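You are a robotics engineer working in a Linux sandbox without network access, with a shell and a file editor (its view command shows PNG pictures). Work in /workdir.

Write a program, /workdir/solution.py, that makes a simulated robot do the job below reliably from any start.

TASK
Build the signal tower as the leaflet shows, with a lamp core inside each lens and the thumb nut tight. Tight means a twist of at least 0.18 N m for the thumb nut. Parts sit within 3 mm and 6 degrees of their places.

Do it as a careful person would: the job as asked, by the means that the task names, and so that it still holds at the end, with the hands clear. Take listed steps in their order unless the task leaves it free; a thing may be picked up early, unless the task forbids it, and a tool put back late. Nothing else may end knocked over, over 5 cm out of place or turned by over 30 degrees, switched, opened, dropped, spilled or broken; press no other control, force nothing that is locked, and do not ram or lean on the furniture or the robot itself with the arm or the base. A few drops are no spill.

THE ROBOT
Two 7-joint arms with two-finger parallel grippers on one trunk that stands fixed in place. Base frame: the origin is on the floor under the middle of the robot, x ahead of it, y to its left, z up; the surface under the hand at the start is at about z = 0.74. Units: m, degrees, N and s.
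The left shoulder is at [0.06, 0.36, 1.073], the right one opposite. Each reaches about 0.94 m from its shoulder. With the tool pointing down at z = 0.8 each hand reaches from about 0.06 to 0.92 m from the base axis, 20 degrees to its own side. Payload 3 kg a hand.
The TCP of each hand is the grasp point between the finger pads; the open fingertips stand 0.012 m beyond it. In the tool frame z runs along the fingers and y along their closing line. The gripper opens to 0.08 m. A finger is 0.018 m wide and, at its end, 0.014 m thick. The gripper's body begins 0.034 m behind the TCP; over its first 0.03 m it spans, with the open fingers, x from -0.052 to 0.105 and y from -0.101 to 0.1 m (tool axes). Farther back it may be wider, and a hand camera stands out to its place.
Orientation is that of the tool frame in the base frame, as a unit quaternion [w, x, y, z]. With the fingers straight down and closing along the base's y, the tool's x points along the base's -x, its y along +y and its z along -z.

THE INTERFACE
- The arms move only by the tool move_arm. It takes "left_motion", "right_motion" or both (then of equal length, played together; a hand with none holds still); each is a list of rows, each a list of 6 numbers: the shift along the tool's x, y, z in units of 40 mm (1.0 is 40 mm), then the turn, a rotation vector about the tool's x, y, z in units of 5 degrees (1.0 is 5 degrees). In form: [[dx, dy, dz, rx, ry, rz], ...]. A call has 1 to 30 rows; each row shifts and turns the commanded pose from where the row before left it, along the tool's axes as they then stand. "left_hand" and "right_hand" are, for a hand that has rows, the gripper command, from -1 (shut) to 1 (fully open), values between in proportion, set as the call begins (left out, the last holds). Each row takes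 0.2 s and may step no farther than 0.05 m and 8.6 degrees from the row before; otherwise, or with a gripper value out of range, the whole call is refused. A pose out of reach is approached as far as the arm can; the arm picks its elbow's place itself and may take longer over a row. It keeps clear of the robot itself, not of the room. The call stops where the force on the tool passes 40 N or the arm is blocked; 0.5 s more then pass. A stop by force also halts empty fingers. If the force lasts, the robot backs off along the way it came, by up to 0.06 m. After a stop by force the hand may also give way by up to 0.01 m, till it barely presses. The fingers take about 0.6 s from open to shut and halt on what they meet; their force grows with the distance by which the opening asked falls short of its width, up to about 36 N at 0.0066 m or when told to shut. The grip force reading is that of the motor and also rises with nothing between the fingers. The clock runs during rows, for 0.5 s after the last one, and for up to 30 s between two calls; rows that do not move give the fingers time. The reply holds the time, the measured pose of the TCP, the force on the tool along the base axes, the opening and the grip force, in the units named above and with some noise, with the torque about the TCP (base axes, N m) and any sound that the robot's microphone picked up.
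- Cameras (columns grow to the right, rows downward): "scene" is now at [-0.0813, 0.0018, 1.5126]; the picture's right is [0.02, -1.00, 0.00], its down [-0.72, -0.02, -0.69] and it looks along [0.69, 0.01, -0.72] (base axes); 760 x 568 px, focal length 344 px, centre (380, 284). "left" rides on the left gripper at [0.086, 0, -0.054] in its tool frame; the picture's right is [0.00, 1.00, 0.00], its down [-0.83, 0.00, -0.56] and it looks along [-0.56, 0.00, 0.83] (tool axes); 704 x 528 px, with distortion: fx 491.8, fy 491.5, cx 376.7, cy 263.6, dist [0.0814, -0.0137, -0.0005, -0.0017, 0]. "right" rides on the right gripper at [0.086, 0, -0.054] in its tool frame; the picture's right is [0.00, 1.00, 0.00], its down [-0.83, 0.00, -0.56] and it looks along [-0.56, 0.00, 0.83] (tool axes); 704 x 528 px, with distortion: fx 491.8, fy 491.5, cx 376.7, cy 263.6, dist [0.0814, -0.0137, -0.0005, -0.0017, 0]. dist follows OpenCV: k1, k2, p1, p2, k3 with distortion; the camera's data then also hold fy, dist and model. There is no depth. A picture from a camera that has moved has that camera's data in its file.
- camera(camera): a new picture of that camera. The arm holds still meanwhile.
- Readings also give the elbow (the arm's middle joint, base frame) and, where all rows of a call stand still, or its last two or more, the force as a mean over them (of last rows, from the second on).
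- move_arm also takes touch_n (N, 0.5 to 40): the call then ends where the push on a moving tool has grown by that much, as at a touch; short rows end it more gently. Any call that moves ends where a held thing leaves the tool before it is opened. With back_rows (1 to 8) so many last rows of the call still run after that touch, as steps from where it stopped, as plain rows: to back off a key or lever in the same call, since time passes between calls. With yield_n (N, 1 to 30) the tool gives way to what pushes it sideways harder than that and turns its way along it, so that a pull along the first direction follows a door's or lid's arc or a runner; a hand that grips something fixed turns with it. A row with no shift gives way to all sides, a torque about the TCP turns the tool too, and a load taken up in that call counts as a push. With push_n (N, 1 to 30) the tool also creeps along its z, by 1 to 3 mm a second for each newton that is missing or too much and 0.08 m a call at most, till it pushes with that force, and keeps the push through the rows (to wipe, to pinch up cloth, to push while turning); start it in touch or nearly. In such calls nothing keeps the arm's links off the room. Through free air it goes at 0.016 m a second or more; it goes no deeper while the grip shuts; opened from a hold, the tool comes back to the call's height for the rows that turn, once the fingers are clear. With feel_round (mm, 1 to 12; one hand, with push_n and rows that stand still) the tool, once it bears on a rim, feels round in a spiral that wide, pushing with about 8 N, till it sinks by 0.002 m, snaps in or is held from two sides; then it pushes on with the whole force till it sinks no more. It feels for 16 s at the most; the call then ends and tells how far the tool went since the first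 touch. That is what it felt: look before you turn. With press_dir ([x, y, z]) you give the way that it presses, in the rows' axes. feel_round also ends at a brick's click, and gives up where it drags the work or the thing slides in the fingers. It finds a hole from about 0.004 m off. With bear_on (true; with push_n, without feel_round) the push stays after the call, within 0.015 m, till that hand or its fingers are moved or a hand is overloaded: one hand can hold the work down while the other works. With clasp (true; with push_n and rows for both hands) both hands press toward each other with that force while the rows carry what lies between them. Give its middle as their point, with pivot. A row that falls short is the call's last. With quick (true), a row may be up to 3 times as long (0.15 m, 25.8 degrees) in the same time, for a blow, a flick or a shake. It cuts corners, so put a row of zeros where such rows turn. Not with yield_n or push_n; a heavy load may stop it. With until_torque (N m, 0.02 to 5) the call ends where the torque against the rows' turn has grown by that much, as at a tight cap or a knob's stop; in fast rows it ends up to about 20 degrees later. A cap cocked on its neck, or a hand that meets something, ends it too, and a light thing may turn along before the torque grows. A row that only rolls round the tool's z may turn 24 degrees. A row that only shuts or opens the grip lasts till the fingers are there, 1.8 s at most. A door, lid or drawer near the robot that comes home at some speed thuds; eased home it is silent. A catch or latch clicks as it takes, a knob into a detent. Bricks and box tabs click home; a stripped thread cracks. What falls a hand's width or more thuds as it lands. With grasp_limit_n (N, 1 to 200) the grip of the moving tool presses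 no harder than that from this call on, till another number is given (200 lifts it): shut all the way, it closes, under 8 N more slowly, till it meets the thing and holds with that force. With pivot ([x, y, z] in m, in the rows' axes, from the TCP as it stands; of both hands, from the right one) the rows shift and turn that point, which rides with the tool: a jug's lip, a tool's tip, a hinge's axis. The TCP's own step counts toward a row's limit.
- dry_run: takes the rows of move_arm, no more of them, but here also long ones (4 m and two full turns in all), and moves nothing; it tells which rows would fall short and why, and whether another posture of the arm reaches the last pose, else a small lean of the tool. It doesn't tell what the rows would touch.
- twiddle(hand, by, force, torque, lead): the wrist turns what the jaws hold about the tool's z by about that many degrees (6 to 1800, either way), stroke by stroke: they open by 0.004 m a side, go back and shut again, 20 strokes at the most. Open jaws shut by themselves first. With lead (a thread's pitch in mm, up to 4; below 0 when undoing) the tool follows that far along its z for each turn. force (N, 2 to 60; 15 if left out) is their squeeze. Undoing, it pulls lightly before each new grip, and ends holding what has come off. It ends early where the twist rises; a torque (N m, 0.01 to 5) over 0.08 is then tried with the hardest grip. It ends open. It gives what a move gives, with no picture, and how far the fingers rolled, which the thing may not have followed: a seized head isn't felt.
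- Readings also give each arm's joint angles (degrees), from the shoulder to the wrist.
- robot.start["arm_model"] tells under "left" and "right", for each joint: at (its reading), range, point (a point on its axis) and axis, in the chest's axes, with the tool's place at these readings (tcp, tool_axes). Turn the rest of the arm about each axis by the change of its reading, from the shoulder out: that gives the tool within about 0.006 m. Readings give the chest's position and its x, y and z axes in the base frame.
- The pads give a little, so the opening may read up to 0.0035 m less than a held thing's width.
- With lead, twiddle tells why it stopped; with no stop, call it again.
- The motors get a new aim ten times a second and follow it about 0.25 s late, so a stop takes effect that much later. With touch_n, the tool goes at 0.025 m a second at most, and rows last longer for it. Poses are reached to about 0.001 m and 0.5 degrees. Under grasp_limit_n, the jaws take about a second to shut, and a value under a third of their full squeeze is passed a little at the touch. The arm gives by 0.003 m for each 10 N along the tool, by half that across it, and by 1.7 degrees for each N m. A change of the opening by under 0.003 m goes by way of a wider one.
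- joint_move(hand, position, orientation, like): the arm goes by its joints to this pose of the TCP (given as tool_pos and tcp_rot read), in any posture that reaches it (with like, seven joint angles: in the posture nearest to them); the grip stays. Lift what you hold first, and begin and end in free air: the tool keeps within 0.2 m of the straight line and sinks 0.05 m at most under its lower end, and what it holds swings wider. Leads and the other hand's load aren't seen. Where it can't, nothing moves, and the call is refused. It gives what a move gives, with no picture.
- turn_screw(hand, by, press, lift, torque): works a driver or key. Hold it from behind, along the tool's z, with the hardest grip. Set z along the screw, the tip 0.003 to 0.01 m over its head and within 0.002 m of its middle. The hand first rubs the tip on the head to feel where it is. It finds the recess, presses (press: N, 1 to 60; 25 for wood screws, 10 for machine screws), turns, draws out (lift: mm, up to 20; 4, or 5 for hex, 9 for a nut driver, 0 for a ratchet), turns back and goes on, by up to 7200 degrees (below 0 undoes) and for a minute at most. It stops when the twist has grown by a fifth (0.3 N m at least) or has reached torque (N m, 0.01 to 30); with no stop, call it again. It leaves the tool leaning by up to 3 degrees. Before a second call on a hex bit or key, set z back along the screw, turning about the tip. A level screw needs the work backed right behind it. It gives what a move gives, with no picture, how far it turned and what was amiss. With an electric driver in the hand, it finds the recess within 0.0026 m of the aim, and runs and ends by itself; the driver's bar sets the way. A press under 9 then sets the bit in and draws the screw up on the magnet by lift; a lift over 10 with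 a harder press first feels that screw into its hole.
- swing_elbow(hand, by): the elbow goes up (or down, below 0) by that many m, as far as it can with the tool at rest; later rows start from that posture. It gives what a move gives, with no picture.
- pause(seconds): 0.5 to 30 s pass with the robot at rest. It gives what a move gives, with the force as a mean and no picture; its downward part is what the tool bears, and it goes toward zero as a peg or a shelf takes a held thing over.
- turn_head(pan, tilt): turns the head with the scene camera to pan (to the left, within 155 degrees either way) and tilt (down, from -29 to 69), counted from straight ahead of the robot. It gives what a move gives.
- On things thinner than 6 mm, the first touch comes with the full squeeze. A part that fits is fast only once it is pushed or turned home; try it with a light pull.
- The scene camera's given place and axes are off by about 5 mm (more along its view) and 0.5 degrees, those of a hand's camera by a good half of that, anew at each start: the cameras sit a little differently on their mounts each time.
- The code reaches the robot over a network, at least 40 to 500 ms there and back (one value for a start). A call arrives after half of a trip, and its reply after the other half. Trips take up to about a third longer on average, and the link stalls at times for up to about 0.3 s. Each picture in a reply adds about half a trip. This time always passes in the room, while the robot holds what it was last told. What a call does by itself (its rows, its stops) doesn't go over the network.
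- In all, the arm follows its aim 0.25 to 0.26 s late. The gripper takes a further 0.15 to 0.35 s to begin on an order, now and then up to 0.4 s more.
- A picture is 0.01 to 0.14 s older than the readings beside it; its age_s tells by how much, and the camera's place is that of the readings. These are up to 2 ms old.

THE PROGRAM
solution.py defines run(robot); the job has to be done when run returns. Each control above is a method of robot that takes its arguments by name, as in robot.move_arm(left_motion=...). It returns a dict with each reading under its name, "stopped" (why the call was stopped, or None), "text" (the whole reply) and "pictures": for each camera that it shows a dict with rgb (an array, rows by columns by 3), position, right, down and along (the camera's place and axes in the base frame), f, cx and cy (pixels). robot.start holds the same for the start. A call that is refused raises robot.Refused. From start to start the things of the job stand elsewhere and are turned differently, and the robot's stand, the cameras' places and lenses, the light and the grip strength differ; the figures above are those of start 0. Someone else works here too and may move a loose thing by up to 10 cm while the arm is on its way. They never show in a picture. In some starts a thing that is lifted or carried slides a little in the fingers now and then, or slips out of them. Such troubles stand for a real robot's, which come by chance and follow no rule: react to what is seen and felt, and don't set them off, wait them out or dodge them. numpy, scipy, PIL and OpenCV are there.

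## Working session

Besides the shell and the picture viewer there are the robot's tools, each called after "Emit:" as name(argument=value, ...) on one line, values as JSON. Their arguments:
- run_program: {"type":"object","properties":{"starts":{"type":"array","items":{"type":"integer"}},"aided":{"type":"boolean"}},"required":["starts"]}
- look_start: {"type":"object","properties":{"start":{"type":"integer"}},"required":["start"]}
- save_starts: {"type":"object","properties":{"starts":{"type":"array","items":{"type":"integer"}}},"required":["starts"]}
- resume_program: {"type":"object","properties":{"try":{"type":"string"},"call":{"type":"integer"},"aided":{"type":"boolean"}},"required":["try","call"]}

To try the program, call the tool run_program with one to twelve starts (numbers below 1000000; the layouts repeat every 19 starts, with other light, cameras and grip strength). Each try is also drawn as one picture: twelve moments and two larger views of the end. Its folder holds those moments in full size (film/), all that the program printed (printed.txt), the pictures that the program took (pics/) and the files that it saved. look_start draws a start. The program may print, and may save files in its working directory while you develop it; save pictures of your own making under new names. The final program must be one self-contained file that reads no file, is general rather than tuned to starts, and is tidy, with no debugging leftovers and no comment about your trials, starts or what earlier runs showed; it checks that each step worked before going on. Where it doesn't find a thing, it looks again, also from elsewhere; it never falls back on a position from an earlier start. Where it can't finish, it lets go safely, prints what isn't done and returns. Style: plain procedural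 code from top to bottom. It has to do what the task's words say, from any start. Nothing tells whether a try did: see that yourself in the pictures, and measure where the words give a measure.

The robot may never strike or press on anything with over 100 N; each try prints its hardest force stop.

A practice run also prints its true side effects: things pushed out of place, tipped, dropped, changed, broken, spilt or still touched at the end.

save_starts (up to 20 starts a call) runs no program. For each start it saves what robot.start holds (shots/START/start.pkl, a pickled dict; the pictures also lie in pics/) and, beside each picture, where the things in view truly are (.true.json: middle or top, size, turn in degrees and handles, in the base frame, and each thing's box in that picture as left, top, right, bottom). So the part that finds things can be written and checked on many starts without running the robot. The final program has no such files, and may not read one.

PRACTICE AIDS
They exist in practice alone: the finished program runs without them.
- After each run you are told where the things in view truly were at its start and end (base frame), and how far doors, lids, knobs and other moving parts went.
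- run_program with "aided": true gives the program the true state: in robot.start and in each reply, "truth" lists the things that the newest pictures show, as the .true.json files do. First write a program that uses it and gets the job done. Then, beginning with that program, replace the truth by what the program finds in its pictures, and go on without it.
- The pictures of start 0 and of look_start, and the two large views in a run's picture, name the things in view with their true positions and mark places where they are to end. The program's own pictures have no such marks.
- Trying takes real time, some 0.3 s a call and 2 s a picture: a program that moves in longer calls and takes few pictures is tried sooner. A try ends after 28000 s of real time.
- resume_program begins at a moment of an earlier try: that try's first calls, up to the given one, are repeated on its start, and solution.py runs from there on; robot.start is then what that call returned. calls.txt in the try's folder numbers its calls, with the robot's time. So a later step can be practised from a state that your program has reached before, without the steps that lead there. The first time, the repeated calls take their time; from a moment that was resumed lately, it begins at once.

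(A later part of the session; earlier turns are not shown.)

```bash
cd /workdir; wc -l src/*.py dev/*.py; cat src/10_head.py src/30_arm.py
```

```text
    68 src/10_head.py
   260 src/20_vision.py
   306 src/30_arm.py
   162 src/35_plan.py
   194 src/40_survey.py
   286 src/50_work.py
    83 src/90_run.py
  1359 dev/_all.py
    56 dev/base.py
    39 dev/cam.py
    59 dev/fit0.py
    28 dev/kin.py
    51 dev/lib.py
    12 dev/mos.py
    23 dev/r_collect.py
    17 dev/resume.py
    69 dev/t_cal.py
    16 dev/t_cal2.py
    23 dev/t_cal3.py
    26 dev/t_detect.py
    46 dev/t_dim.py
    18 dev/t_plan.py
    27 dev/t_survey.py
    26 dev/trace.py
    11 dev/truegeo.py
  3265 total
"""Builds the signal tower: threads the parts on the rod in the leaflet's order and tightens the nut.

All parts are round, so each is found and measured by fitting its drawn outline to the edges in
the hand cameras' pictures. Lengths are in metres and angles in degrees, unless marked otherwise.
"""
from itertools import product

import cv2
import numpy as np
from scipy.ndimage import binary_erosion, distance_transform_edt, gaussian_filter1d, maximum_filter
from scipy.spatial import cKDTree
from scipy.spatial.transform import Rotation

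MM = 0.001
UP = np.array([0.0, 0.0, 1.0])
HANDS = ("left", "right")

# The hand camera on its mount, in the tool frame (columns: right, down, along).
CAMERA_AT = np.array([0.0862, 0.0, -0.0542])
CAMERA_AXES = np.array([[0.0, -0.82693, -0.56231], [1.0, 0.0, 0.0], [0.0, -0.56231, 0.82693]])
TABLE_BLUE = np.array([103.0, 125.0, 146.0])

# Shapes in mm, as circles (radius, height over the underside): those that make the outline, those
# that show on top, and those whose near half shows. The face is a flat ring (inner, outer, height).
LENS = {"outline": [(24.9, 0), (24.9, 30)], "marks": [(22.2, 30)], "creases": [], "face": (22, 25, 30)}
SHAPES = {
    "lamp core": {"colour": "white", "outline": [(11, 0), (11, 22.7)], "marks": [(3.55, 22.2)],
                  "creases": [(11, 22.5)], "face": (5, 10, 23)},
    "green lens": {"colour": "green", **LENS},
    "orange lens": {"colour": "amber", **LENS},
    "red lens": {"colour": "red", **LENS},
    "divider disc": {"colour": "black", "outline": [(25.5, 3.3), (25.5, 10.8), (19.8, 14)], "marks": [(4.6, 14)],
                     "creases": [(21.3, 11.3)], "face": (6, 24, 12)},
    "buzzer": {"colour": "grey", "outline": [(25, 3), (25, 24.1), (24.5, 24.6)], "marks": [(3.6, 24.6)],
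               "creases": [(25, 24.1)], "face": (6, 24, 25)},
    "top cover": {"colour": "black", "outline": [(25, 0), (25, 9), (11, 14)], "marks": [(3.6, 14)],
                  "creases": [(25, 9)], "face": (6, 24, 10)},
    "thumb nut": {"colour": "amber", "outline": [(9, 0), (12.6, 4.7), (12.6, 15.8)], "marks": [(4.1, 15.8)],
                  "creases": [(12.6, 15.7)], "face": (5, 12, 16)},
    "base": {"colour": "black", "outline": [(44.85, 0), (44.85, 5), (43.9, 6), (25, 35.5)], "marks": [],
             "creases": [], "face": (8, 43, 7)},
}
ROD = [(2.9, 40), (2.9, 188.8), (2.2, 189.8)]
THREAD = [(2.9, 172), (2.9, 188.8), (2.2, 189.8)]

ROD_TOP = 0.190
LEAFLET = (0.145, 0.42, 0.287)  # depth of its foot, width, height
LEAFLET_SLOPE = 2.75
TABLE_Z = 0.74
CELL = 0.004  # of the table's map

# The leaflet's steps: the part, and the height of its underside over the table when it is home.
STEPS = [("lamp core", 0.038), ("green lens", 0.035), ("divider disc", 0.0618),
         ("lamp core", 0.0758), ("orange lens", 0.0728), ("divider disc", 0.0997),
         ("lamp core", 0.1137), ("red lens", 0.1107), ("buzzer", 0.1376),
         ("top cover", 0.1624), ("thumb nut", 0.1763)]

# With the tool leaning this far, the rod passes in front of the hand, so a lens is taken to its seat.
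LENS_LEAN = 62
GRIP_FORCE = 20.0
SURE = 0.72  # the score of a part that is clearly recognised
EASY = 220  # the cost of a plan that leaves room to spare
TIGHT = 0.18
NUT_TORQUE = 0.27


class Trouble(Exception):
    """A step could not be done."""


# ---------------------------------------------------------------- the arm's shape and room to move

def tool_axes(heading, lean):
    """The tool with its camera toward heading; a lean tips the fingers that way and the camera up."""
    return turn("z", heading) @ turn("y", -lean) @ np.diag([1.0, -1.0, -1.0])


def forward(job, hand, joints):
    """The tool's place and axes for these joint angles, and each joint's point and axis."""
    model = job["arm_model"][hand]
    points, axes = np.array(model["point"]) + job["chest"], np.array(model["axis"])
    turns = Rotation.from_rotvec(axes * np.radians(joints - model["at"])[:, None]).as_matrix()
    rotation, shift = np.eye(3), np.zeros(3)
    for index, joint in enumerate(turns):
        pivot = rotation @ points[index] + shift
        axes[index] = rotation @ axes[index]
        rotation = rotation @ joint
        shift = pivot - rotation @ points[index]
        points[index] = pivot
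    return rotation @ (model["tcp"] + job["chest"]) + shift, rotation @ np.array(model["tool_axes"]).T, points, axes


def inverse(job, hand, place, axes, joints, keep_swing=False):
    """The joint angles with which the arm gets to a pose from the given ones, or None."""
    moving, stride = ([1, 1, 0, 1, 1, 1, 1], 25) if keep_swing else (1, 10)
    for _ in range(16):
        at, now, points, lines = forward(job, hand, joints)
        error = np.concatenate([place - at, 0.3 * Rotation.from_matrix(axes @ now.T).as_rotvec()])
        if np.linalg.norm(error) < 0.002:
            return joints
        slopes = np.vstack([np.cross(lines, at - points).T, 0.3 * lines.T]) * moving
        step = np.degrees(slopes.T @ np.linalg.solve(slopes @ slopes.T + 3e-4 * np.eye(6), error))
        joints = joints + step * min(1.0, stride / np.abs(step).max())
    return None


def shoulder_of(job, hand):
    return job["chest"] + job["arm_model"][hand]["point"][0]


def bearing(job, hand, place):
    offset = place - shoulder_of(job, hand)
    return np.degrees(np.arctan2(offset[1], offset[0]))


def in_reach(job, hand, place, axes):
    return np.linalg.norm(place - 0.23 * axes[:, 2] - shoulder_of(job, hand)) < 0.81


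def usable(job, hand, joints):
    """Whether joint angles lie well inside their ranges, with the elbow and the wrist bent."""
    low, high = np.array(job["arm_model"][hand]["range"], float).T
    low[[3, 5]] = 24, 0
    return joints is not None and np.all((joints > low + 14) & (joints < high - 14))


def posture(job, hand, place, axes, swing=0):
    """Usable joint angles for a pose, with the elbow swung out by this much, or None."""
    if not in_reach(job, hand, place, axes):
        return None
    model = job["arm_model"][hand]
    joints = np.array([bearing(job, hand, place) * model["axis"][0][2], 35, 0, 100, 0, 45, 0])
    _, plain, _, lines = forward(job, hand, joints)
    tip = Rotation.align_vectors([plain[:, 2]], [axes[:, 2]])[0].as_matrix()
    joints[6] = np.degrees(Rotation.from_matrix(tip @ axes @ plain.T).as_rotvec() @ lines[6])
    joints[[0, 2]] += -0.8 * swing, swing
    joints = inverse(job, hand, place, axes, joints, keep_swing=True)
    if joints is not None:
        joints[6] = wrapped(joints[6] - np.mean(model["range"][6])) + np.mean(model["range"][6])
    return joints if usable(job, hand, joints) else None


def strain(joints):
    """How awkward a posture is: the arm stretched, the wrist straight or a joint near its end."""
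    return (2 * max(0, 60 - joints[3]) + 1.5 * max(0, 45 - joints[5]) + 0.5 * max(0, abs(joints[4]) - 70)
            + max(0, abs(joints[6] + 45) - 120))


def hand_boxes(opening):
    """The gripper in its own frame, in mm and for y >= 0, as boxes (middle, half size): fingertip first."""
    side = opening / MM / 2
    return np.array([[0, side + 7, 1, 9, 7, 11], [0, side + 17, -22, 11, 10, 12], [0, 0, -70, 21, 101, 36],
                     [-38, 0, -65, 14, 17, 20], [90, 0, -65, 18, 15, 17], [55, 0, -82, 30, 8, 15],
                     [0, 40, -125, 45, 50, 20]])


def hand_clearance(cloud, place, axes, opening):
    """The least distance between the obstacle points and the gripper, up to 0.05 m."""
    local = (cloud - place) @ axes / MM
    local[:, 1] = np.abs(local[:, 1])
    least = 50.0
    for box in hand_boxes(opening):
        excess = np.abs(local - box[:3]) - box[3:]
        excess = excess[excess.max(axis=1) < least]
        distances = np.linalg.norm(np.maximum(excess, 0), axis=1) + np.minimum(excess.max(axis=1), 0)
        least = distances.min(initial=least)
    return least * MM


def bar_distance(points, start, end, radius):
    line = end - start
    share = np.clip((points - start) @ line / (line @ line), 0, 1)
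    return np.linalg.norm(points - start - share[:, None] * line, axis=1) - radius


def arm_clearance(job, hand, cloud, joints):
    """The least distance between the obstacle points and the wrist or the forearm, up to 0.05 m."""
    place, axes, points, lines = forward(job, hand, joints)
    wrist, inward = points[4], lines[5] * (-1 if hand == "left" else 1)
    forearm = wrist + 0.22 * lines[4] * np.sign((points[3] - wrist) @ lines[4])
    bars = [(place - 0.15 * axes[:, 2], place - 0.25 * axes[:, 2], 0.048),
            (wrist - 0.022 * inward, place - 0.207 * axes[:, 2], 0.05),
            (wrist - 0.015 * inward, wrist + 0.085 * inward, 0.052),
            (wrist + 0.08 * inward, forearm + 0.02 * inward, 0.047), (forearm, points[3], 0.06)]
    return min(bar_distance(cloud[::3], *bar).min(initial=0.05) for bar in bars)


def crowding(room):
    return 300 * max(0.0, 1 - room / 0.025) ** 2


def stance(job, hand, cloud, place, axes):
    """How awkward it is to come straight down to a pose (infinite where the arm can't), and the elbow's swing."""
    best = np.inf, 0
    for swing in 0, 30, -30, 60, -60:
        high = posture(job, hand, np.append(place[:2], safe_level(job)), axes, swing)
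        low = None if high is None else inverse(job, hand, place, axes, high)
        if low is None and swing == 0:
            break
        room = arm_clearance(job, hand, cloud, low) if usable(job, hand, low) else 0
        if room > 0.009:
            best = min(best, (max(strain(low), strain(high)) + crowding(room - 0.005) + 0.5 * abs(swing), swing))
        if room > 0.025:
            break
    return best


def body_points(place, width, height):
    """Points on the side and the top of an upright cylinder."""
    radius, levels = width / 2 / MM, np.linspace(0, height, int(height / 0.008) + 2) / MM
    rings = [circle(radius, level, max(4, int(radius))) for level in levels]
    return place + np.concatenate(rings + [circle(radius / 2, height / MM, 8)])


def leaflet_points(place, axes):
    """Points on the leaflet's face and on the sides of the wedge under it."""
    depth, width, height = LEAFLET
    level, side = np.meshgrid(np.arange(0, height, 0.0045), np.linspace(-width / 2, width / 2, 90))
    face = np.stack([level / LEAFLET_SLOPE, side, level], axis=-1).reshape(-1, 3)
    grid = np.stack(np.meshgrid(np.arange(0, depth, 0.006), [-width / 2, width / 2], np.arange(0.004, height, 0.006)), -1)
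    along, level = grid[..., 0], grid[..., 2]
    ends = grid[(level < LEAFLET_SLOPE * along) & ((along < height / LEAFLET_SLOPE) | (level < 0.005))]
    return place + np.concatenate([face, ends]) @ axes.T


def tower_sizes(job):
    """The widths and heights of the base's flange, the stack and the rod."""
    return (0.092, 0.01), (0.052, job["stack"]), (0.006, ROD_TOP)


def obstacles(job, but=None, tower=True):
    """Points on all that the arm must keep off, except one loose part."""
    clouds = [job["surroundings"]] + [leaflet_points(*pose) for pose in job["leaflet"]]
    if tower and job["tower"] is not None:
        clouds += [body_points(job["tower"], *size) for size in tower_sizes(job)]
    clouds += [body_points(part["place"], *size_of(part["name"])) for part in job["loose"] if part is not but]
    return np.concatenate(clouds)


def around(cloud, place, radius):
    return cloud[np.linalg.norm(cloud - place, axis=1) < radius]


# ---------------------------------------------------------------- moving

def command(job, control, **arguments):
    """Calls the robot, keeps its readings and notices when a held part is lost."""
    reply = job["now"] = getattr(job["robot"], control)(**arguments)
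    trace(job, control, arguments)  #D
    held = job["held"]
    if held and reply[held["hand"] + "_finger_gap"] < 0.5 * size_of(held["name"])[0]:
        job["held"] = None
        raise Trouble("the %s slipped out of the fingers" % held["name"])
    return reply


def look(job, hand):
    return make_view(job["robot"].camera(camera=hand)["pictures"][hand], job["mount"][hand])


def tool_pose(job, hand):
    w, x, y, z = job["now"][hand + "_tcp_rot"]
    return np.array(job["now"][hand + "_tool_pos"]), Rotation.from_quat([x, y, z, w]).as_matrix()


def reading_offset(job, hand, view):
    """What to add to a place measured in this view to get it in the terms of the tool's readings."""
    return tool_pose(job, hand)[0] - view["tool"][0]


def rows_between(start, end, step):
    rotation = Rotation.from_matrix(start[1].T @ end[1]).as_rotvec()
    count = int(max(np.linalg.norm(end[0] - start[0]) / step, np.degrees(np.linalg.norm(rotation)) / 8)) + 1
    rows = []
    for index in range(count):
        axes = start[1] @ Rotation.from_rotvec(rotation * index / count).as_matrix()
        shift = axes.T @ (end[0] - start[0]) / count
        rows.append(np.concatenate([shift / 0.04, np.degrees(rotation) / count / 5]).tolist())
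    return rows


def follow(job, hand, poses, step=0.04, opening=None, **options):
    """Moves the tool through the poses and lets it come to rest; returns whether nothing stopped it."""
    path = [tool_pose(job, hand)] + list(poses)
    rows = [row for start, end in zip(path, path[1:]) for row in rows_between(start, end, step)] + [[0.0] * 6]
    if opening is not None:
        options[hand + "_hand"] = float(np.clip(opening / 0.04 - 1, -1, 1))
    for first in range(0, len(rows), 30):
        if command(job, "move_arm", **{hand + "_motion": rows[first:first + 30]}, **options)["stopped"]:
            return False
    return True


def shift_by(job, hand, shift, **options):
    place, axes = tool_pose(job, hand)
    return follow(job, hand, [(place + shift, axes)], **options)


def settle(job, hand, place, axes, within=0.6 * MM, tries=4):
    """Closes in on a pose by the readings; returns the distance that is left."""
    for attempt in range(tries + 1):
        at, now = tool_pose(job, hand)
        left = np.linalg.norm((place - at) * [1, 1, 0.5])
        askew = np.degrees(Rotation.from_matrix(axes @ now.T).magnitude()) > 0.5
        if (left < within and not askew) or attempt == tries:
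            trace(job, "settled", {"tries": attempt, "left": (place - at) / MM})  #D
            return left
        if not follow(job, hand, [(at + (place - at) * (1.0 if left > 0.002 else 0.8), axes if askew else now)], 0.02):
            raise Trouble("the %s hand met something" % hand)


def set_grip(job, hand, opening, force=GRIP_FORCE):
    """Sets the opening (0 grips); returns the opening that the fingers reach."""
    job["held"] = None
    order = {hand + "_motion": [[0.0] * 6], hand + "_hand": float(np.clip(opening / 0.04 - 1, -1, 1))}
    return command(job, "move_arm", grasp_limit_n=force, **order)[hand + "_finger_gap"]


def safe_level(job):
    return job["table"] + ROD_TOP + 0.05


def crossing(job, hand, place, axes, level):
    """Poses at one height from over the tool to over a place, turning as the joints would."""
    at, now = tool_pose(job, hand)
    first = np.array(job["now"][hand + "_joint angles"])
    last = posture(job, hand, np.append(place[:2], level), axes)
    if last is None:
        last = posture(job, hand, place, axes)
    if last is None:
        raise Trouble("a pose is out of reach")
    shares = np.linspace(0, 1, int(np.abs(last - first).max() / 25) + 3)
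    poses = [(at, now)] + [forward(job, hand, first + (last - first) * share)[:2] for share in shares[1:-1]]
    return [(np.append(point[:2], level), turned) for point, turned in poses + [(place, axes)]]


def set_elbow(job, hand, cloud, place, axes):
    """Before going down to a pose, changes the arm's posture if the present one lacks room there."""
    joints = inverse(job, hand, place, axes, np.array(job["now"][hand + "_joint angles"]))
    if joints is not None and arm_clearance(job, hand, cloud, joints) > 0.022 and joints[5] > 20:
        return
    like = posture(job, hand, *tool_pose(job, hand), stance(job, hand, cloud, place, axes)[1])
    if like is not None and np.abs(like - job["now"][hand + "_joint angles"]).max() > 4:
        command(job, "joint_move", hand=hand, position=list(job["now"][hand + "_tool_pos"]),
                orientation=list(job["now"][hand + "_tcp_rot"]), like=like.tolist())


def travel(job, hand, place, axes, opening=None, deeper=0.0, alone=True):
    """Goes up, across above the rod and down to a pose, from which the tool may then go deeper."""
    other = HANDS[hand == "left"]
    if alone and other in job["out"]:
        park(job, other)
    job["out"].add(hand)
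    cloud, start = obstacles(job), tool_pose(job, hand)
    for level in max(safe_level(job), min(place[2], start[0][2])) + np.array([0.0, 0.04, 0.09]):
        path = crossing(job, hand, place, axes, level)
        if min(hand_clearance(cloud, *pose, 0.08) for pose in path) > 0.015:
            break
    rise = [path[0]] * 2 if start[0][2] < level - 0.002 else []
    over = np.append(place[:2], max(level, place[2])), axes
    arrived = follow(job, hand, rise + path[1:-1] + [over], opening=opening)
    if arrived and deeper:
        set_elbow(job, hand, cloud, place - deeper * UP, axes)
    if arrived and place[2] < level - 0.002:
        arrived = follow(job, hand, [over, (place, axes)])
    if not arrived or np.linalg.norm(tool_pose(job, hand)[0] - place) > 0.012:
        raise Trouble("the %s arm did not get to where it should" % hand)


def park(job, hand):
    side = 1 if hand == "left" else -1
    place = np.array([0.46, 0.42 * side + 0.5 * job["tower"][1], job["table"] + 0.34])
    travel(job, hand, place, tool_axes(180, 0), alone=False)
    job["out"].discard(hand)
```

```bash
cd /workdir; cat src/35_plan.py; cat dev/t_plan.py; cat /tmp/t7.py
```

```text
# ---------------------------------------------------------------- choosing how to hold a part

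def opening_for(name, aside=0.0):
    return min(0.08, size_of(name)[0] + 0.018 + 2 * abs(aside))


def grip_height(name, lean):
    """The tool's height that grips an upright part level with its top, or as low as the hand can get."""
    up, boxes = tool_axes(0, lean)[2], hand_boxes(0.05)
    depths = boxes[:, 3:] @ np.abs(up) - boxes[:, :3] @ up
    return max(min(size_of(name)[1], 0.024), (depths[0] + 2.5) * MM, (depths[1:].max() + 4) * MM)


def grip_pose(name, place, heading, lean, aside=0.0):
    """The tool's pose for a grip. From aside, the shutting fingers draw the part to their middle."""
    offset = [-0.006 * (lean == LENS_LEAN), aside, grip_height(name, lean)]
    return place + turn("z", heading) @ offset, tool_axes(heading, lean)


def has_failed(job, hand, place, axes):
    """Whether much the same pose has run into something before."""
    return any(hand == other and np.linalg.norm(place - at) < 0.015 and np.trace(axes.T @ turned) > 2.9
               for other, at, turned in job["failed"])


def best_grip(job, hand, name, place, lean, cloud, limit=np.inf, thorough=False):
    """The best way to hold a part at a place with this lean, or None if each costs more than limit."""
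    options, near = [], around(cloud, place + 0.05 * UP, 0.19)
    easiest = bearing(job, hand, place) + (lean <= 20) * (135 if hand == "left" else 225)
    spare = (0.08 - size_of(name)[0]) / 2 - 0.004
    for heading, aside in product(range(0, 360, 5 if thorough else 10), (0.0, spare, -spare) if thorough else (0.0,)):
        pose = grip_pose(name, place, heading, lean, aside)
        if in_reach(job, hand, *pose) and not has_failed(job, hand, *pose):
            room = hand_clearance(near, *pose, opening_for(name, aside))
            if room > 0.004:
                options.append((crowding(room) + 0.1 * abs(wrapped(heading - easiest)) + 25 * (aside != 0), heading, aside))
    best = None
    for cost, heading, aside in sorted(options):
        if cost < limit:
            cost += stance(job, hand, cloud, *grip_pose(name, place, heading, lean, aside))[0]
        if cost < limit:
            best, limit = {"cost": cost, "hand": hand, "heading": heading, "lean": lean, "aside": aside}, cost
    return best


def leans_for(name):
    """The leans at which a part can be put on the rod."""
    if name.endswith("lens"):
        return (LENS_LEAN,)
    return (0,) if name == "thumb nut" else (0, 15, -15, 30, 45)


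def plan_direct(job, part, name):
    """The best way to take a part to the rod in one go, or None."""
    best, cloud, beside_rod = None, obstacles(job, but=part), obstacles(job, but=part, tower=False)
    seat = next(seat for kind, seat in STEPS[job["step"]:] if kind == name)
    goal = job["tower"] + UP * (seat if name.endswith("lens") else max(seat, ROD_TOP - 0.055))
    for lean, hand in product(leans_for(name), HANDS):
        cost = (abs(lean) * 1.2 * (lean != LENS_LEAN) + 10 * (hand not in job["out"])
                + 40 * np.linalg.norm(part["place"] - shoulder_of(job, hand)))
        limit = (best["cost"] if best else np.inf) - cost
        grip = limit > 0 and best_grip(job, hand, name, part["place"], lean, cloud, limit)
        end = grip and best_grip(job, hand, name, goal, lean, beside_rod, limit - grip["cost"])
        if end:
            best = {**grip, "cost": cost + grip["cost"] + end["cost"], "part": part, "goal heading": end["heading"]}
    return best


def any_grip(job, part, name, limit=np.inf):
    """The best of all grips on a part, whether or not it serves at the rod, or None."""
    best, cloud = None, obstacles(job, but=part)
    for lean, hand in product((0, 10, -10, 20, -20, 30, -30, 45, LENS_LEAN), HANDS):
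        cost = 80 + 0.6 * abs(lean)
        if cost < limit and grip_height(name, lean) < size_of(name)[1] + 0.004:
            grip = best_grip(job, hand, name, part["place"], lean, cloud, limit - cost, thorough=True)
            if grip:
                limit = cost + grip["cost"]
                best = {**grip, "cost": limit, "part": part}
    return best


def free_spots(job, cloud):
    """Some roomy spots on the table near the tower, the best first."""
    spots, chosen = job["spots"][::13], []
    room = cKDTree(cloud[:, :2]).query(spots[:, :2])[0].clip(max=0.15)
    merit = room - 0.25 * np.linalg.norm(spots - (job["tower"] - [0.08, 0, 0]), axis=1)
    for _ in range(12):
        chosen.append(spots[merit.argmax()])
        merit[np.linalg.norm(spots - chosen[-1], axis=1) < 0.05] = -np.inf
    return chosen


def stack_height(step):
    return max([0.04] + [seat + size_of(name)[1] for name, seat in STEPS[:step]])


def last_step(name):
    return max(step for step, (kind, _) in enumerate(STEPS) if kind == name)


def at_its_turn(job, part, name):
    """The job as it will stand, at the latest, when this part is needed."""
    step = last_step(name)
    others = [other for other in job["loose"] if other is not part and last_step(other["name"]) > step]
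    return {**job, "step": step, "stack": stack_height(step), "loose": others + [part]}


def plan_detour(job, part, name, limit=np.inf):
    """A way to move a part to a free spot from which it can later go to the rod in one go, or None."""
    grip, cloud = any_grip(job, part, name, limit), obstacles(job, but=part)
    for spot in free_spots(job, cloud) if grip else []:
        moved = {**part, "place": spot}
        others = [other for other in job["loose"] if other is not part]
        end = best_grip(job, grip["hand"], name, spot, grip["lean"], cloud, EASY)
        onward = end and plan_direct(at_its_turn({**job, "loose": others}, moved, name), moved, name)
        if onward and onward["cost"] < EASY:
            return {**grip, "goal heading": end["heading"], "spot": spot}
    return None


def cost_of(plan):
    return plan["cost"] if plan else np.inf


def plan_part(job, part, name):
    """The better of the direct way and a detour, or None."""
    direct = plan_direct(job, part, name)
    if cost_of(direct) < EASY:
        return direct
    return plan_detour(job, part, name, cost_of(direct) - 50) or direct


def plan_ahead(job):
    """A plan for a part that is easier to get at now than it will be at its turn, or None."""
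    for part in job["loose"]:
        name = part["name"]
        if part["scores"][name] < SURE or part.get("handy") or last_step(name) <= job["step"]:
            continue
        later = cost_of(plan_part(at_its_turn(job, part, name), part, name))
        part["handy"] = later < EASY
        if not part["handy"]:
            plan = plan_part(job, part, name) if name == STEPS[job["step"]][0] else plan_detour(job, part, name)
            if cost_of(plan) < later - 50:
                return plan
    return None


def candidates(job, name):
    """The loose parts that are most likely of this kind, and those that may be."""
    parts = [part for part in job["loose"] if part["scores"].get(name, 0) > max(part["scores"].values()) - 0.25]
    sure = [part["name"] == name and part["scores"][name] > SURE for part in parts]
    return [[part for part, flag in zip(parts, sure) if flag == wanted] for wanted in (True, False)]


def plan_for(job, parts, name):
    """The best plan to bring one of these parts nearer to the rod, or None."""
    direct = min((plan_direct(job, part, name) for part in parts), key=cost_of, default=None)
    if cost_of(direct) < EASY:
        return direct
    return min((plan_part(job, part, name) for part in parts), key=cost_of, default=None)
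exec(open('/workdir/dev/lib.py').read())
def simulate(job,verbose=True):
    out=[]; worst=0; t=time.time()
    for step,(name,seat) in enumerate(STEPS):
        job['step']=step; job['stack']=stack_height(step)
        for _ in range(12):
            plan=plan_ahead(job) or plan_for(job,candidates(job,name)[0],name)
            if plan is None: out.append('%d:NONE %s'%(step,name)); worst=np.inf; job['loose']=[p for p in job['loose'] if p is not candidates(job,name)[0][0]]; break
            p=plan['part']; job['loose']=[o for o in job['loose'] if o is not p]; job['out']={plan['hand']}; worst=max(worst,plan['cost'])
            if 'spot' in plan or plan['cost']>150:
                out.append('%d:%s%s@%s c=%d %s h%d l%d a%d'%(step,'MOVE ' if 'spot' in plan else '',p['name'],((p['place']-job['tower'])[:2]*1000).round().astype(int).tolist(),plan['cost'],plan['hand'][0],plan['heading'],plan['lean'],plan['aside']*1000))
            if 'spot' not in plan: break
            job['loose'].append({'name':p['name'],'place':plan['spot'],'scores':{p['name']:1.0}})
    return worst,out,time.time()-t
if __name__=='__main__':
    for s in sys.argv[1:]:
        job=pickle.load(open(f'/tmp/job_{s}.pkl','rb'))
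        w,out,t=simulate(job); print(s,'worst %.0f  %.0fs'%(w,t),' | '.join(out),flush=True)
exec(open('/workdir/dev/lib.py').read())
def trace(j,w,d):
    if w=='leaflet': print('   leaflet',round(d['merit'],2),(d['place']-job['tower'])*1000,np.degrees(d['sin']).round(1),end=' ')
runs=sys.argv[1:]
ims=[]
for r in runs:
    job=pickle.load(open(f'runs/{r}/job00.pkl','rb')); job['failed']=[]
    files=sorted(f for f in glob.glob(f'runs/{r}/pics/*.png') if '/000_' not in f)[:4]
    views=[loadview(f,job['mount']['left' if 'left' in f else 'right']) for f in files]
    t=time.time(); n=len(job['loose']); print(r,end=''); map_surroundings(job,views); print(n,len(job['loose']),len(job['surroundings']),len(obstacles(job)),'%.1fs'%(time.time()-t))
    pickle.dump(job,open(f'/tmp/job_{r.split("start")[1]}.pkl','wb'))
    ims.append(caption(plan_map(job,500),r))
sheet(ims[:6],2)
```

```bash
cd /workdir; cat src/40_survey.py src/50_work.py src/90_run.py
```

```text
# ---------------------------------------------------------------- the survey

def overview(job, attempt):
    """Pictures from high over the table by both hands, from other places at each attempt."""
    middle = 0.1 if job["tower"] is None else job["tower"][1]
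    shift = (0.0, 0.07, -0.07)[attempt % 3]
    for hand in job["out"].copy():
        if job["tower"] is not None:
            park(job, hand)
    views = []
    for x, lean in (0.47 - abs(shift) / 2, 0), (0.62, 15):
        for hand, side in zip(HANDS, (1, -1)):
            place = np.array([x, 0.75 * middle + side * (0.23 + shift * (shift > 0)) + shift, job["table"] + 0.37])
            travel(job, hand, place, tool_axes(180, lean), opening=0.08, alone=False)
            views.append((hand, look(job, hand)))
    return views


def cluster(sightings, radius):
    """Groups (name, score, place) by place; each group is (place, list of scores by name)."""
    groups = []
    for name, score, place in sorted(sightings, key=lambda item: -item[1]):
        near = [group for group in groups if np.linalg.norm(group[0][:2] - place[:2]) < radius]
        if not near:
            groups.append((place, {}))
        (near or groups[-1:])[0][1].setdefault(name, []).append(score)
    return groups


def find_base(job):
    """Finds the base; returns the overview that shows it."""
    for attempt in range(3):
        views = overview(job, attempt)
        sightings = [("base", score, place) for _, view in views
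                     for score, place in detect(view, "base", job["table"], (0.4, -0.5), (0.95, 0.6)) if score > 0.7]
        if sightings:
            place = max(cluster(sightings, 0.02), key=lambda group: sum(group[1]["base"]))[0]
            job["tower"] = np.append(place[:2], job["table"])
            return views
    raise Trouble("the base was not found")


def match_tower(view, foot, reach, rod=True, hiding=()):
    """Pairs the base's flange and the rod with edges, except where a body (circles, pose) hides them."""
    pose = upright(foot)
    found = [match(view, pose, *outline_points(view, SHAPES["base"]["outline"], pose, 96), reach, "black")]
    if rod:
        found += [match(view, pose, *outline_points(view, circles, pose, 48), reach) for circles in (ROD, THREAD)]
    for pairs in found:
        for body in hiding:
            pairs["weight"] = pairs["weight"] * ~covered(view, project(view, foot + pairs["points"]), *body)
    return found


def fit_mount(views, foot):
    """The camera's true seat on the hand and the rod's foot, from views of the bare base."""
    spread = np.array([4, 4, 4, 7, 7, 7, 10, 10, 1.5, 300]) * MM
    values = np.zeros(len(spread))
    for reach, rod in (14, False), (6, False), (2, False), (9, True), (5, True), (3, True), (2, True), (1.5, True):
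        change = values * spread
        found = [match_tower(remount(view, change[:6]), foot + change[6:9], reach, rod) for view in views]

        def errors_at(x):
            trial, errors = x * spread, []
            for view, features in zip(views, found):
                view, pose = remount(view, trial[:6]), upright(foot + trial[6:9])
                errors += [misfit(view, pose, pairs) + trial[9] * (pairs is features[0]) for pairs in features]
            return np.concatenate(errors)
        weights = np.concatenate([pairs["weight"] for features in found for pairs in features])
        values = solve(errors_at, weights, values, max(0.5, reach / 4))
    quality = np.average(np.abs(errors_at(values)) < 1.0, weights=weights)
    return (values * spread)[:6], foot + (values * spread)[6:9], quality


def calibration_poses(job, hand):
    """Three poses over the rod that differ as much as the arm's reach allows."""
    place, poses = job["tower"] + UP * (ROD_TOP + 0.025), []
    facing = bearing(job, hand, place)
    for leans, turns in ((0, 15, 30, 45), (150, 120, 90, 60, 30)), ((30, 45), (70, 50, 30)), ((0, 15, 30, 45), (-90, -60, -30)):
        options = [tool_axes(facing + (angle if hand == "left" else -angle), lean) for lean in leans for angle in turns]
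        poses += [(place, axes) for axes in options if stance(job, hand, np.zeros((0, 3)), place, axes)[0] < 40][:1]
    return poses


def calibrate(job, hand, views):
    """Measures where the hand's camera sits and where this hand finds the rod."""
    views = [view for view in views if in_picture(view, project(view, job["tower"]), 40)]
    for pose in calibration_poses(job, hand):
        travel(job, hand, *pose, opening=0.08)
        views.append(look(job, hand))
    job["mount"][hand], job["foot"][hand], quality = fit_mount(views, job["tower"])
    trace(job, "calibrated", {"mount": job["mount"][hand] / MM, "foot": job["foot"][hand] / MM, "quality": quality})  #D
    if quality < 0.6:
        raise Trouble("the rod could not be measured")
    job["tower"] = np.mean(list(job["foot"].values()), axis=0)
    job["table"] = job["tower"][2]


def survey(job, views, names):
    take_stock(job, views, names)
    map_surroundings(job, views)


def take_stock(job, views, names):
    """Lists the loose parts of these kinds. The two kinds of black disc are told apart from close up."""
    low, high = job["tower"][:2] - [0.3, 0.6], job["tower"][:2] + [0.33, 0.6]
    tower = [(44, 0), (26, job["stack"] / MM)], upright(job["tower"])
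    sightings = [(name, score, place) for view in views for name in names
                 for score, place in detect(view, name, job["table"], low, high)
                 if not covered(view, project(view, place + UP * size_of(name)[1]), *tower)]
    job["loose"] = []
    for place, seen in cluster(sightings, 0.015):
        scores = {name: max(values) - 0.08 * (name == "top cover") for name, values in seen.items()}
        name = max(scores, key=scores.get)
        if scores[name] > 0.62 or (scores[name] > 0.5 and len(seen[name]) > 1 and name.endswith("lens")):
            job["loose"].append({"name": name, "place": np.append(place[:2], job["table"]), "scores": scores})
            trace(job, "stock", {"name": name, "place": place, "seen": {k: np.round(v, 2).tolist() for k, v in seen.items()}})  #D


def wide_areas(mask):
    _, labels, stats, _ = cv2.connectedComponentsWithStats(mask.astype(np.uint8))
    return cv2.erode(mask * (stats[labels, cv2.CC_STAT_AREA] > 6000), np.ones((5, 5)))


def seen_on(views, masks, points):
    """Which of the points any view shows on its mask."""
    return np.any([sample(mask, project(view, points)) > 0.9 for view, mask in zip(views, masks)], axis=0)


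def unhidden(job, view):
    """A mask of the picture without the tower and the loose parts."""
    bodies = [body_points(job["tower"], *size) for size in tower_sizes(job)]
    bodies += [body_points(part["place"], *size_of(part["name"])) for part in job["loose"]]
    mask = np.ones(view["rgb"].shape[:2], np.float32)
    for points in bodies:
        cv2.fillConvexPoly(mask, cv2.convexHull(project(view, points).astype(np.int32)), 0)
    return cv2.erode(mask, np.ones((21, 21)))


def find_leaflet(floor, table, white):
    """The leaflet's pose (middle of its lower edge, axes), from the white gap that it leaves in the table's top."""
    steps, found = np.arange(-60, 61) * CELL, []
    for angle in np.arange(-12, 12.1, 0.5):
        depth, side = np.tensordot(turn("z", -angle)[:2, :2], np.meshgrid(steps, steps, indexing="ij"), 1)
        beyond = np.abs(side) - LEAFLET[1] / 2 - 0.001
        front = -depth * np.exp(-(depth / 0.006) ** 2) * (beyond < 0)
        ends = beyond * np.exp(-(beyond / 0.006) ** 2) * (depth > 0) * (depth < 0.1)
        face = (depth > 0) * (depth < 0.1) * (beyond < 0)
        merit = (cv2.filter2D(table, -1, front / np.abs(front).sum() + ends / np.abs(ends).sum())
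                 * np.minimum(1, 2 * cv2.filter2D(white, -1, face / face.sum())))
        found.append((merit.max(), floor[np.unravel_index(merit.argmax(), merit.shape)], turn("z", angle)))
    merit, place, axes = max(found, key=lambda item: item[0])
    trace(None, "leaflet", {"merit": merit, "place": place, "sin": axes[1, 0]})  #D
    return [(place, axes)] * int(merit > 0.55)


def under_leaflet(job, points, margin):
    found = np.zeros(points.shape[:-1], bool)
    for place, axes in job["leaflet"]:
        local = np.abs((points - place) @ axes - [LEAFLET[0] / 2, 0, 0])
        found |= np.all(local[..., :2] < np.array(LEAFLET[:2]) / 2 + margin, axis=-1)
    return found


def map_surroundings(job, views):
    """Whatever else stands on the table: the room over each spot where no view shows a table's top."""
    low = job["tower"][:2] - [0.35, 0.7]
    floor = flat_grid(low, low + [0.72, 1.4], CELL, job["table"])
    blue = [wide_areas(view["masks"]["table"]) for view in views]
    bare = [np.maximum(mask, wide_areas(view["masks"]["amber"])) for view, mask in zip(views, blue)]
    table, white = seen_on(views, blue, floor), seen_on(views, [view["masks"]["white"] for view in views], floor)
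    job["leaflet"] = find_leaflet(floor, table.astype(float), white.astype(float))
    job["loose"] = [part for part in job["loose"] if not under_leaflet(job, part["place"], 0.0)]

    front, back = np.percentile(floor[table][:, 0], [1, 99.9])
    shown = seen_on(views, [unhidden(job, view) for view in views], floor)
    taken = ~seen_on(views, bare, floor) & shown & (floor[..., 0] > front + 0.015)
    wall = floor[..., 0] > back + CELL
    taken &= wall | ~under_leaflet(job, floor, 0.02)

    # Thin things lie flat. Bulky things are taken to be as high as the views allow, the more so the deeper they are.
    bulky = taken & (maximum_filter(distance_transform_edt(taken), 13) * CELL > 0.02)
    depth = floor[..., 0] - np.maximum.accumulate(np.where(taken, 0.0, floor[..., 0]), axis=0)
    limit = np.where(bulky, np.maximum(LEAFLET_SLOPE * depth, np.where(wall, 1.0, 0.115)), 0.016)
    levels = np.arange(0.008, 0.3, 0.008)
    solid = np.zeros(taken.shape + levels.shape, bool)
    for index, level in enumerate(levels):
        taken = solid[..., index] = taken & (level <= limit) & ~seen_on(views, bare, floor + UP * (level - 0.008))
    row, column, level = np.nonzero(solid & ~binary_erosion(solid, border_value=1))
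    job["surroundings"] = (floor[row, column] + UP * levels[level][:, None])[(row + column + level) % 2 == 0]
    free = table | (~shown & (np.linalg.norm(floor - job["tower"], axis=-1) < 0.2))
    job["spots"] = floor[distance_transform_edt(free) * CELL > 0.05]


# ---------------------------------------------------------------- taking a part and putting it down

def height_of(job, hand):
    return tool_pose(job, hand)[0][2]


def close_on(job, hand, name, place):
    """Grips the upright part that stands between the fingers, and notes how it lies in the hand."""
    gap = set_grip(job, hand, 0)
    if not -0.004 < gap - size_of(name)[0] < 0.002:
        raise Trouble("the %s is not properly between the fingers" % name)
    at, axes = tool_pose(job, hand)
    job["held"] = {"name": name, "hand": hand, "pose": (axes.T @ (place - at) * [1, 0, 1], axes.T)}


def pick(job, plan, name):
    """Takes a last look at a loose part and grips it. Returns False if it proves to be the other kind of disc."""
    hand, part = plan["hand"], plan["part"]
    place, axes = grip_pose(name, part["place"], plan["heading"], plan["lean"])
    travel(job, hand, place + 0.045 * UP, axes, opening=opening_for(name), deeper=0.045)
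    view = look(job, hand)
    kinds = [kind for kind in ("divider disc", "top cover") if kind != name and name in ("divider disc", "top cover")]
    fits = {kind: fit_shape([view], SHAPES[kind], upright(part["place"]), freedom_of(0.005, 0.0007), 0.007)
            for kind in [name] + kinds}
    kind = max(fits, key=lambda kind: fits[kind][1])
    (seen, _), score = fits[kind]
    trace(job, "last look", {"moved": (seen - part["place"]) / MM, "scores": [round(f[1], 2) for f in fits.values()]})  #D
    if score < 0.6:
        raise Trouble("the %s is no longer where it was" % name)
    if kind != name:
        part.update(name=kind, scores={kind: score})
        return False
    shift = (seen - part["place"] + reading_offset(job, hand, view)) * [1, 1, 0]
    settle(job, hand, place + shift + 0.04 * UP, axes, 0.003, 1)
    if not follow(job, hand, [(place + shift + 0.002 * UP, axes)], touch_n=5):
        raise Trouble("the hand met something beside the %s" % name)
    settle(job, hand, place + shift, axes, 0.5 * MM if name == "thumb nut" else 1.2 * MM, 3)
    close_on(job, hand, name, part["place"] + shift)
    job["loose"] = [other for other in job["loose"] if other is not part]
    return True


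def close_shape(name):
    """A part's shape in the hand or on the rod, where other pale things may adjoin it."""
    shape = SHAPES[name]
    return {**shape, "colour": None} if shape["colour"] in ("white", "grey") else shape


def measure_held(job, view):
    """Measures anew how the part lies in the hand, where it may have slid; returns whether that worked."""
    held, (at, axes) = job["held"], view["tool"]
    shape = {**close_shape(held["name"]), "bore": [(22.3, 0)] * held["name"].endswith("lens")}
    start = at + axes @ held["pose"][0], axes @ held["pose"][1]
    up, across = start[1][:, 2], axes[:, 1]
    ways = np.zeros((4, 6))
    ways[:3, :3] = np.cross(across, up), across, up
    ways[3] = np.concatenate([np.cross(across, start[0] - at), across])
    pose, score = fit_shape([view], shape, start, ways * np.array([[2], [1], [1], [25]]) * MM, 0.003)
    trace(job, "in hand", {"score": score, "shift": axes.T @ (pose[0] - start[0]) / MM, "tilt": np.degrees(Rotation.from_matrix(pose[1] @ start[1].T).as_rotvec() @ across)})  #D
    if score < 0.7:
        guesses = [shifted(start, np.array([ahead * MM, 0, rise * MM, np.radians(tilt)]) @ ways)
                   for ahead, rise, tilt in [(0, 0, 0), (0, -4, 0), (0, -8, 0), (4, 0, 0), (-4, 0, 0), (4, -4, 0),
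                                             (-4, -4, 0), (0, 0, 12), (0, 0, -12), (0, -4, 15), (0, -4, -15)]]
        fits = [fit_shape([view], shape, guess, ways * np.array([[4], [1], [4], [150]]) * MM, 0.003) for guess in guesses]
        pose, score = max([(pose, score)] + [fit for fit in fits if fit[1] > score + 0.12], key=lambda fit: fit[1])
        trace(job, "in hand wide", {"score": score, "shift": axes.T @ (pose[0] - start[0]) / MM, "tilt": np.degrees(Rotation.from_matrix(pose[1] @ start[1].T).as_rotvec() @ across)})  #D
    if score > 0.45:
        held["pose"] = axes.T @ (pose[0] - at), axes.T @ pose[1]
    return score > 0.45


def holding_pose(job, heading, place):
    """The tool's pose, at this heading, that holds the part upright with its underside at a place."""
    offset, axes = job["held"]["pose"]
    axes = tool_axes(heading, np.degrees(np.arctan2(axes[0, 2], -axes[2, 2])))
    return place - axes @ offset, axes


def put_down(job, heading, spot):
    """Stands the held part on a free spot of the table."""
    name, hand = job["held"]["name"], job["held"]["hand"]
    travel(job, hand, *holding_pose(job, heading, spot + 0.045 * UP), deeper=0.045)
    measure_held(job, look(job, hand))
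    follow(job, hand, [holding_pose(job, heading, spot - 0.004 * UP)], touch_n=3)
    set_grip(job, hand, opening_for(name))
    job["loose"].append({"name": name, "place": spot, "scores": {name: 1.0}})


def fetch(job, name, seat):
    """Takes a part of this kind into a hand that can bring it to the rod; returns the heading to use there."""
    for _ in range(6):
        plan = plan_for(job, name, seat)
        if plan is None:
            break
        trace(job, "plan " + name, {**plan, "at": plan["part"]["place"]})  #D
        if pick(job, plan, name):
            if "spot" not in plan:
                return plan["goal heading"]
            put_down(job, plan["goal heading"], plan["spot"])
    raise Trouble("no %s was found where a hand can take it" % name)


# ---------------------------------------------------------------- work at the rod

def sight_rod(job, hand, view, hiding=()):
    """The rod's foot as this view shows it."""
    foot, stack = job["foot"][hand], ([(25.5, 36), (25.5, job["stack"] / MM)], upright(job["foot"][hand]))
    spread, values = np.array([0.5, 0.5, 0.3]) * MM, np.zeros(3)
    for reach in 4, 2:
        found = match_tower(view, foot + values * spread, reach, hiding=[stack, *hiding])
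        values = solve(lambda x: np.concatenate([misfit(view, upright(foot + x * spread), pairs) for pairs in found]),
                       0.3 * np.concatenate([pairs["weight"] for pairs in found]), values, 0.6)
    trace(job, "rod", {"shift": values * spread / MM, "points": [int((p["weight"] > 0.3).sum()) for p in found], "agree": [round(float(agreement(view, upright(foot + values * spread), p)), 2) for p in found]})  #D
    return foot + values * spread


def line_up(job, heading, clear, deeper=0.0):
    """Holds the part over the rod and measures both; returns the rod's foot in the terms of the readings."""
    held = job["held"]
    hand = held["hand"]
    travel(job, hand, *holding_pose(job, heading, job["foot"][hand] + (ROD_TOP + clear) * UP), deeper=deeper)
    view = look(job, hand)
    if not measure_held(job, view):
        raise Trouble("the %s lies oddly in the hand" % held["name"])
    at, axes = view["tool"]
    body = SHAPES[held["name"]]["outline"], (at + axes @ held["pose"][0], axes @ held["pose"][1])
    hiding = [] if held["name"].endswith("lens") else [body]
    return sight_rod(job, hand, view, hiding) + reading_offset(job, hand, view)


def underside(job):
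    """The height of the held part's underside over the table."""
    at, axes = tool_pose(job, job["held"]["hand"])
    return (at + axes @ job["held"]["pose"][0])[2] - job["table"]


def thread_part(job, heading, seat):
    """Slips the held part over the rod, takes it down as far as the hand can go and lets it slide home."""
    name, hand = job["held"]["name"], job["held"]["hand"]
    for nudge in (0, 0), (0, 0), (1.3, 0), (-1.3, 0), (0, 1.3), (0, -1.3):
        foot = line_up(job, heading, 0.032) + turn("z", heading) @ np.append(nudge, 0) * MM
        place, axes = holding_pose(job, heading, foot + (ROD_TOP + 0.003) * UP)
        settle(job, hand, place, axes, 0.6 * MM, 4)
        lowest = max(foot[2] + ROD_TOP - 0.029, holding_pose(job, heading, foot + (seat - 0.002) * UP)[0][2])
        follow(job, hand, [(np.append(place[:2], lowest), axes)], touch_n=6)
        trace(job, "threaded", {"under tip": (ROD_TOP - underside(job)) / MM})  #D
        if underside(job) < ROD_TOP - (0.004 if name == "thumb nut" else 0.016):
            set_grip(job, hand, opening_for(name))
            return
    raise Trouble("the %s would not go over the rod" % name)


def seat_lens(job, heading, seat):
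    """Lowers the held lens round the rod and its lamp core until it stands."""
    name, hand = job["held"]["name"], job["held"]["hand"]
    foot = line_up(job, heading, 0.022, ROD_TOP + 0.022 - seat)
    back = -0.005 * turn("z", heading)[:, 0]
    settle(job, hand, *holding_pose(job, heading, foot + back + (ROD_TOP + 0.005) * UP), 0.0015, 2)
    if not follow(job, hand, [holding_pose(job, heading, foot + back + (seat + 0.008) * UP)], touch_n=5):
        raise Trouble("the %s met something on its way down" % name)
    view = look(job, hand)
    measure_held(job, view)
    foot = sight_rod(job, hand, view) + reading_offset(job, hand, view)
    settle(job, hand, *holding_pose(job, heading, foot + (seat + 0.006) * UP), 0.6 * MM)
    follow(job, hand, [holding_pose(job, heading, foot + (seat - 0.004) * UP)], touch_n=3)
    trace(job, "lens down", {"over seat": (underside(job) - seat) / MM})  #D
    set_grip(job, hand, opening_for(name))
    shift_by(job, hand, 1.6 * back)


def fit_on_rod(views, name, home):
    """The pose of a part that was put on the rod, looked for at its home first, and the fit's score."""
    lens = name.endswith("lens")
    freedom = freedom_of(0.003, 0.001, 2) if lens else freedom_of(0.0005, 0.003, 2)
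    best = fit_shape(views, close_shape(name), upright(home), freedom, 0.003)
    if best[1] < 0.65:
        if lens:
            shifts = np.concatenate([circle(5, 1.5, 6), circle(10, 2, 10)])
        else:
            shifts = np.outer(np.arange(0.004, TABLE_Z + ROD_TOP - home[2] + 0.004, 0.004), UP)
        freedom = freedom_of(0.004, 0.002, 5) if lens else freedom
        fits = [fit_shape(views, close_shape(name), upright(home + shift), freedom, 0.003) for shift in shifts]
        best = max([best] + fits, key=lambda fit: fit[1] - 0.08 * (fit is not best))
    return best


def is_home(pose, score, home):
    tilt = np.degrees(np.arccos(min(1.0, pose[1][2, 2])))
    off = pose[0] - home
    trace(None, "seat", {"score": score, "off": off / MM, "tilt": tilt})  #D
    return score > 0.55 and np.linalg.norm(off[:2]) < 0.002 and abs(off[2]) < 0.0025 and tilt < 4


def glance(job, hand, name, seat):
    """Whether the part that this hand has just let go is seen at its home."""
    shift_by(job, hand, UP * max(0.0, job["table"] + seat + size_of(name)[1] + 0.03 - height_of(job, hand)))
    view = look(job, hand)
    home = sight_rod(job, hand, view, [(SHAPES[name]["outline"], upright(job["foot"][hand] + seat * UP))]) + seat * UP
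    return is_home(*fit_on_rod([view], name, home), home)


def side_views(job, hand, level):
    """Two slanting views of the tower at this height, from directions well apart."""
    cloud, options = obstacles(job), []
    for heading in range(0, 360, 20):
        away = 0.8 * (safe_level(job) + 0.05 - job["table"] - level) - CAMERA_AT[0]
        place = np.append((job["tower"] + away * turn("z", heading)[:, 0])[:2], safe_level(job))
        pose = place, tool_axes(heading, 0)
        if hand_clearance(cloud, *pose, 0.08) > 0.02:
            options.append((stance(job, hand, cloud, *pose)[0], heading, pose))
    options = sorted((option for option in options if option[0] < np.inf), key=lambda option: option[:2])
    apart = [option for option in options if np.cos(np.radians(option[1] - options[0][1])) < 0.3]
    views = []
    for _, _, pose in options[:1] + (apart or options[1:])[:1]:
        travel(job, hand, *pose, opening=0.08)
        views.append(look(job, hand))
    return views


def inspect(job, name, seat):
    """Looks at the tower from two sides; returns the part's pose on it, or None, and whether it is home."""
    hand = min(HANDS, key=lambda hand: np.linalg.norm(shoulder_of(job, hand) - job["tower"]))
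    home = job["foot"][hand] + seat * UP
    pose, score = fit_on_rod(side_views(job, hand, seat + size_of(name)[1]), name, home)
    return pose if score > 0.55 else None, is_home(pose, score, home)


def face_nut(job, hand, seat):
    """Looks at the nut on the rod and centres the open fingers on it; returns how far it has yet to go down."""
    view, home = look(job, hand), job["foot"][hand] + seat * UP
    pose, score = fit_on_rod([view], "thumb nut", home)
    trace(job, "nut", {"score": score, "off": (pose[0] - home) / MM})  #D
    if score < 0.5:
        raise Trouble("the thumb nut is not on the rod")
    above = max(0.0, pose[0][2] - home[2])
    place = home + UP * (above + size_of("thumb nut")[1]) + reading_offset(job, hand, view)
    joints = np.array(job["now"][hand + "_joint angles"])
    _, axes, _, lines = forward(job, hand, joints)
    low, high = job["arm_model"][hand]["range"][6]
    unwind = max(0.0, 150 - (joints[6] - low if lines[6][2] > 0 else high - joints[6]))
    heading = np.degrees(np.arctan2(axes[1, 0], axes[0, 0]))
    follow(job, hand, [(place, tool_axes(heading + unwind * share, 0)) for share in (0.5, 1)])
    settle(job, hand, place, tool_axes(heading + unwind, 0), 0.001, 2)
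    return above


def wring_nut(job, hand):
    """Turns the nut on with the hardest grip; returns the greatest twist that it bore.

    Where small steps do not bring the twist to NUT_TORQUE, as with a weak grip, a brisk stroke follows:
    slipping fingers pass on more twist when they move fast."""
    def roll(degrees, rows):
        return command(job, "move_arm", **{hand + "_motion": [[0, 0, 0, 0, 0, degrees / 5]] * rows})[hand + "_torque"][2]
    set_grip(job, hand, 0, 200)
    twists, most = [roll(3, 1)], 0.0
    while len(twists) < 15 and most < NUT_TORQUE:
        twists.append(roll(3, 1))
        most = max(most, np.mean(twists[-2:]))
    if most < NUT_TORQUE:
        roll(22, 3)
    trace(job, "wrung", {"twists": np.array(twists)})  #D
    set_grip(job, hand, opening_for("thumb nut"))
    return most


def tighten_nut(job, hand, seat):
    """Turns the nut that stands on the rod's end down until it is tight on the cover."""
    above, stiff, firm = face_nut(job, hand, seat), False, 0
    for _ in range(14):
        if above > 0.0006 and not stiff:
            by = min(1800, 360 * above / MM)
            stiff = command(job, "twiddle", hand=hand, by=by, force=15, torque=TIGHT, lead=1)["stopped"]
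            above = face_nut(job, hand, seat)
            continue
        twist = wring_nut(job, hand)
        above, stiff = face_nut(job, hand, seat), twist > 0.1
        firm += twist > TIGHT
        if twist > TIGHT and above > 0.0015:
            command(job, "twiddle", hand=hand, by=-360, force=40, lead=-1)
            above, stiff, firm = face_nut(job, hand, seat), False, 0
        elif twist > NUT_TORQUE or firm == 3:
            return
    if not firm:
        raise Trouble("the thumb nut did not get tight")


# ---------------------------------------------------------------- the job

def let_go(job, name):
    """Stands a held part on the table, opens the hands and lifts them."""
    if job["held"]:
        hand, cloud = job["held"]["hand"], obstacles(job)
        axes = holding_pose(job, 0, job["tower"])[1]
        lean = np.degrees(np.arctan2(axes[2, 0], -axes[2, 2]))
        for spot in free_spots(job, cloud):
            heading = best_stance(job, hand, name, spot, lean, cloud)[1]
            if heading is not None:
                put_down(job, heading, spot)
                break
    for hand in job["out"]:
        set_grip(job, hand, max(opening_for(name), job["now"][hand + "_finger_gap"]))
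        shift_by(job, hand, UP * max(0.0, safe_level(job) - height_of(job, hand)))


def place_part(job, name, seat):
    """Fetches a part and puts it on the tower; returns whether it is then seen at its home."""
    heading = fetch(job, name, seat)
    hand = job["held"]["hand"]
    job["near tower"] = True
    if name.endswith("lens"):
        seat_lens(job, heading, seat)
    else:
        thread_part(job, heading, seat)
    if name == "thumb nut":
        tighten_nut(job, hand, seat)
    return glance(job, hand, name, seat)


def add_part(job, index):
    """Does one step of the leaflet, with further attempts where it fails."""
    name, seat = STEPS[index]
    job["near tower"] = False
    for attempt in range(4):
        try:
            if attempt:
                let_go(job, name)
                if job["near tower"]:
                    pose, home = inspect(job, name, seat)
                    if home:
                        return
                    if pose is not None:
                        break
                survey(job, [view for _, view in overview(job, attempt - 1)], sorted(dict(STEPS[index:])))
            if place_part(job, name, seat):
                return
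        except (Trouble, job["robot"].Refused) as trouble:
            print("Step %d, %s: %s" % (index + 1, name, trouble))
    raise Trouble("the %s could not be put in place" % name)


def new_job(robot):
    return {"robot": robot, "now": robot.start, "arm_model": robot.start["arm_model"],
            "chest": np.array(robot.start["chest position"]), "mount": {hand: np.zeros(6) for hand in HANDS},
            "foot": {}, "table": TABLE_Z, "tower": None, "stack": 0.04, "loose": [], "surroundings": np.zeros((0, 3)),
            "leaflet": [], "failed": [], "out": set(), "held": None}


def build(job, first):
    try:
        for index in range(first, len(STEPS)):
            checkpoint(job, index)  #D
            add_part(job, index)
            job["stack"] = max(job["stack"], STEPS[index][1] + size_of(STEPS[index][0])[1])
    except Trouble as trouble:
        print("Not done:", trouble)
        let_go(job, STEPS[index][0])
    for hand in job["out"].copy():
        park(job, hand)


def run(robot):
    job = new_job(robot)
    views = find_base(job)
    for hand in HANDS:
        calibrate(job, hand, [view for owner, view in views if owner == hand])
    survey(job, [remount(view, job["mount"][hand]) for hand, view in views], sorted(dict(STEPS)))
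    build(job, 0)
```

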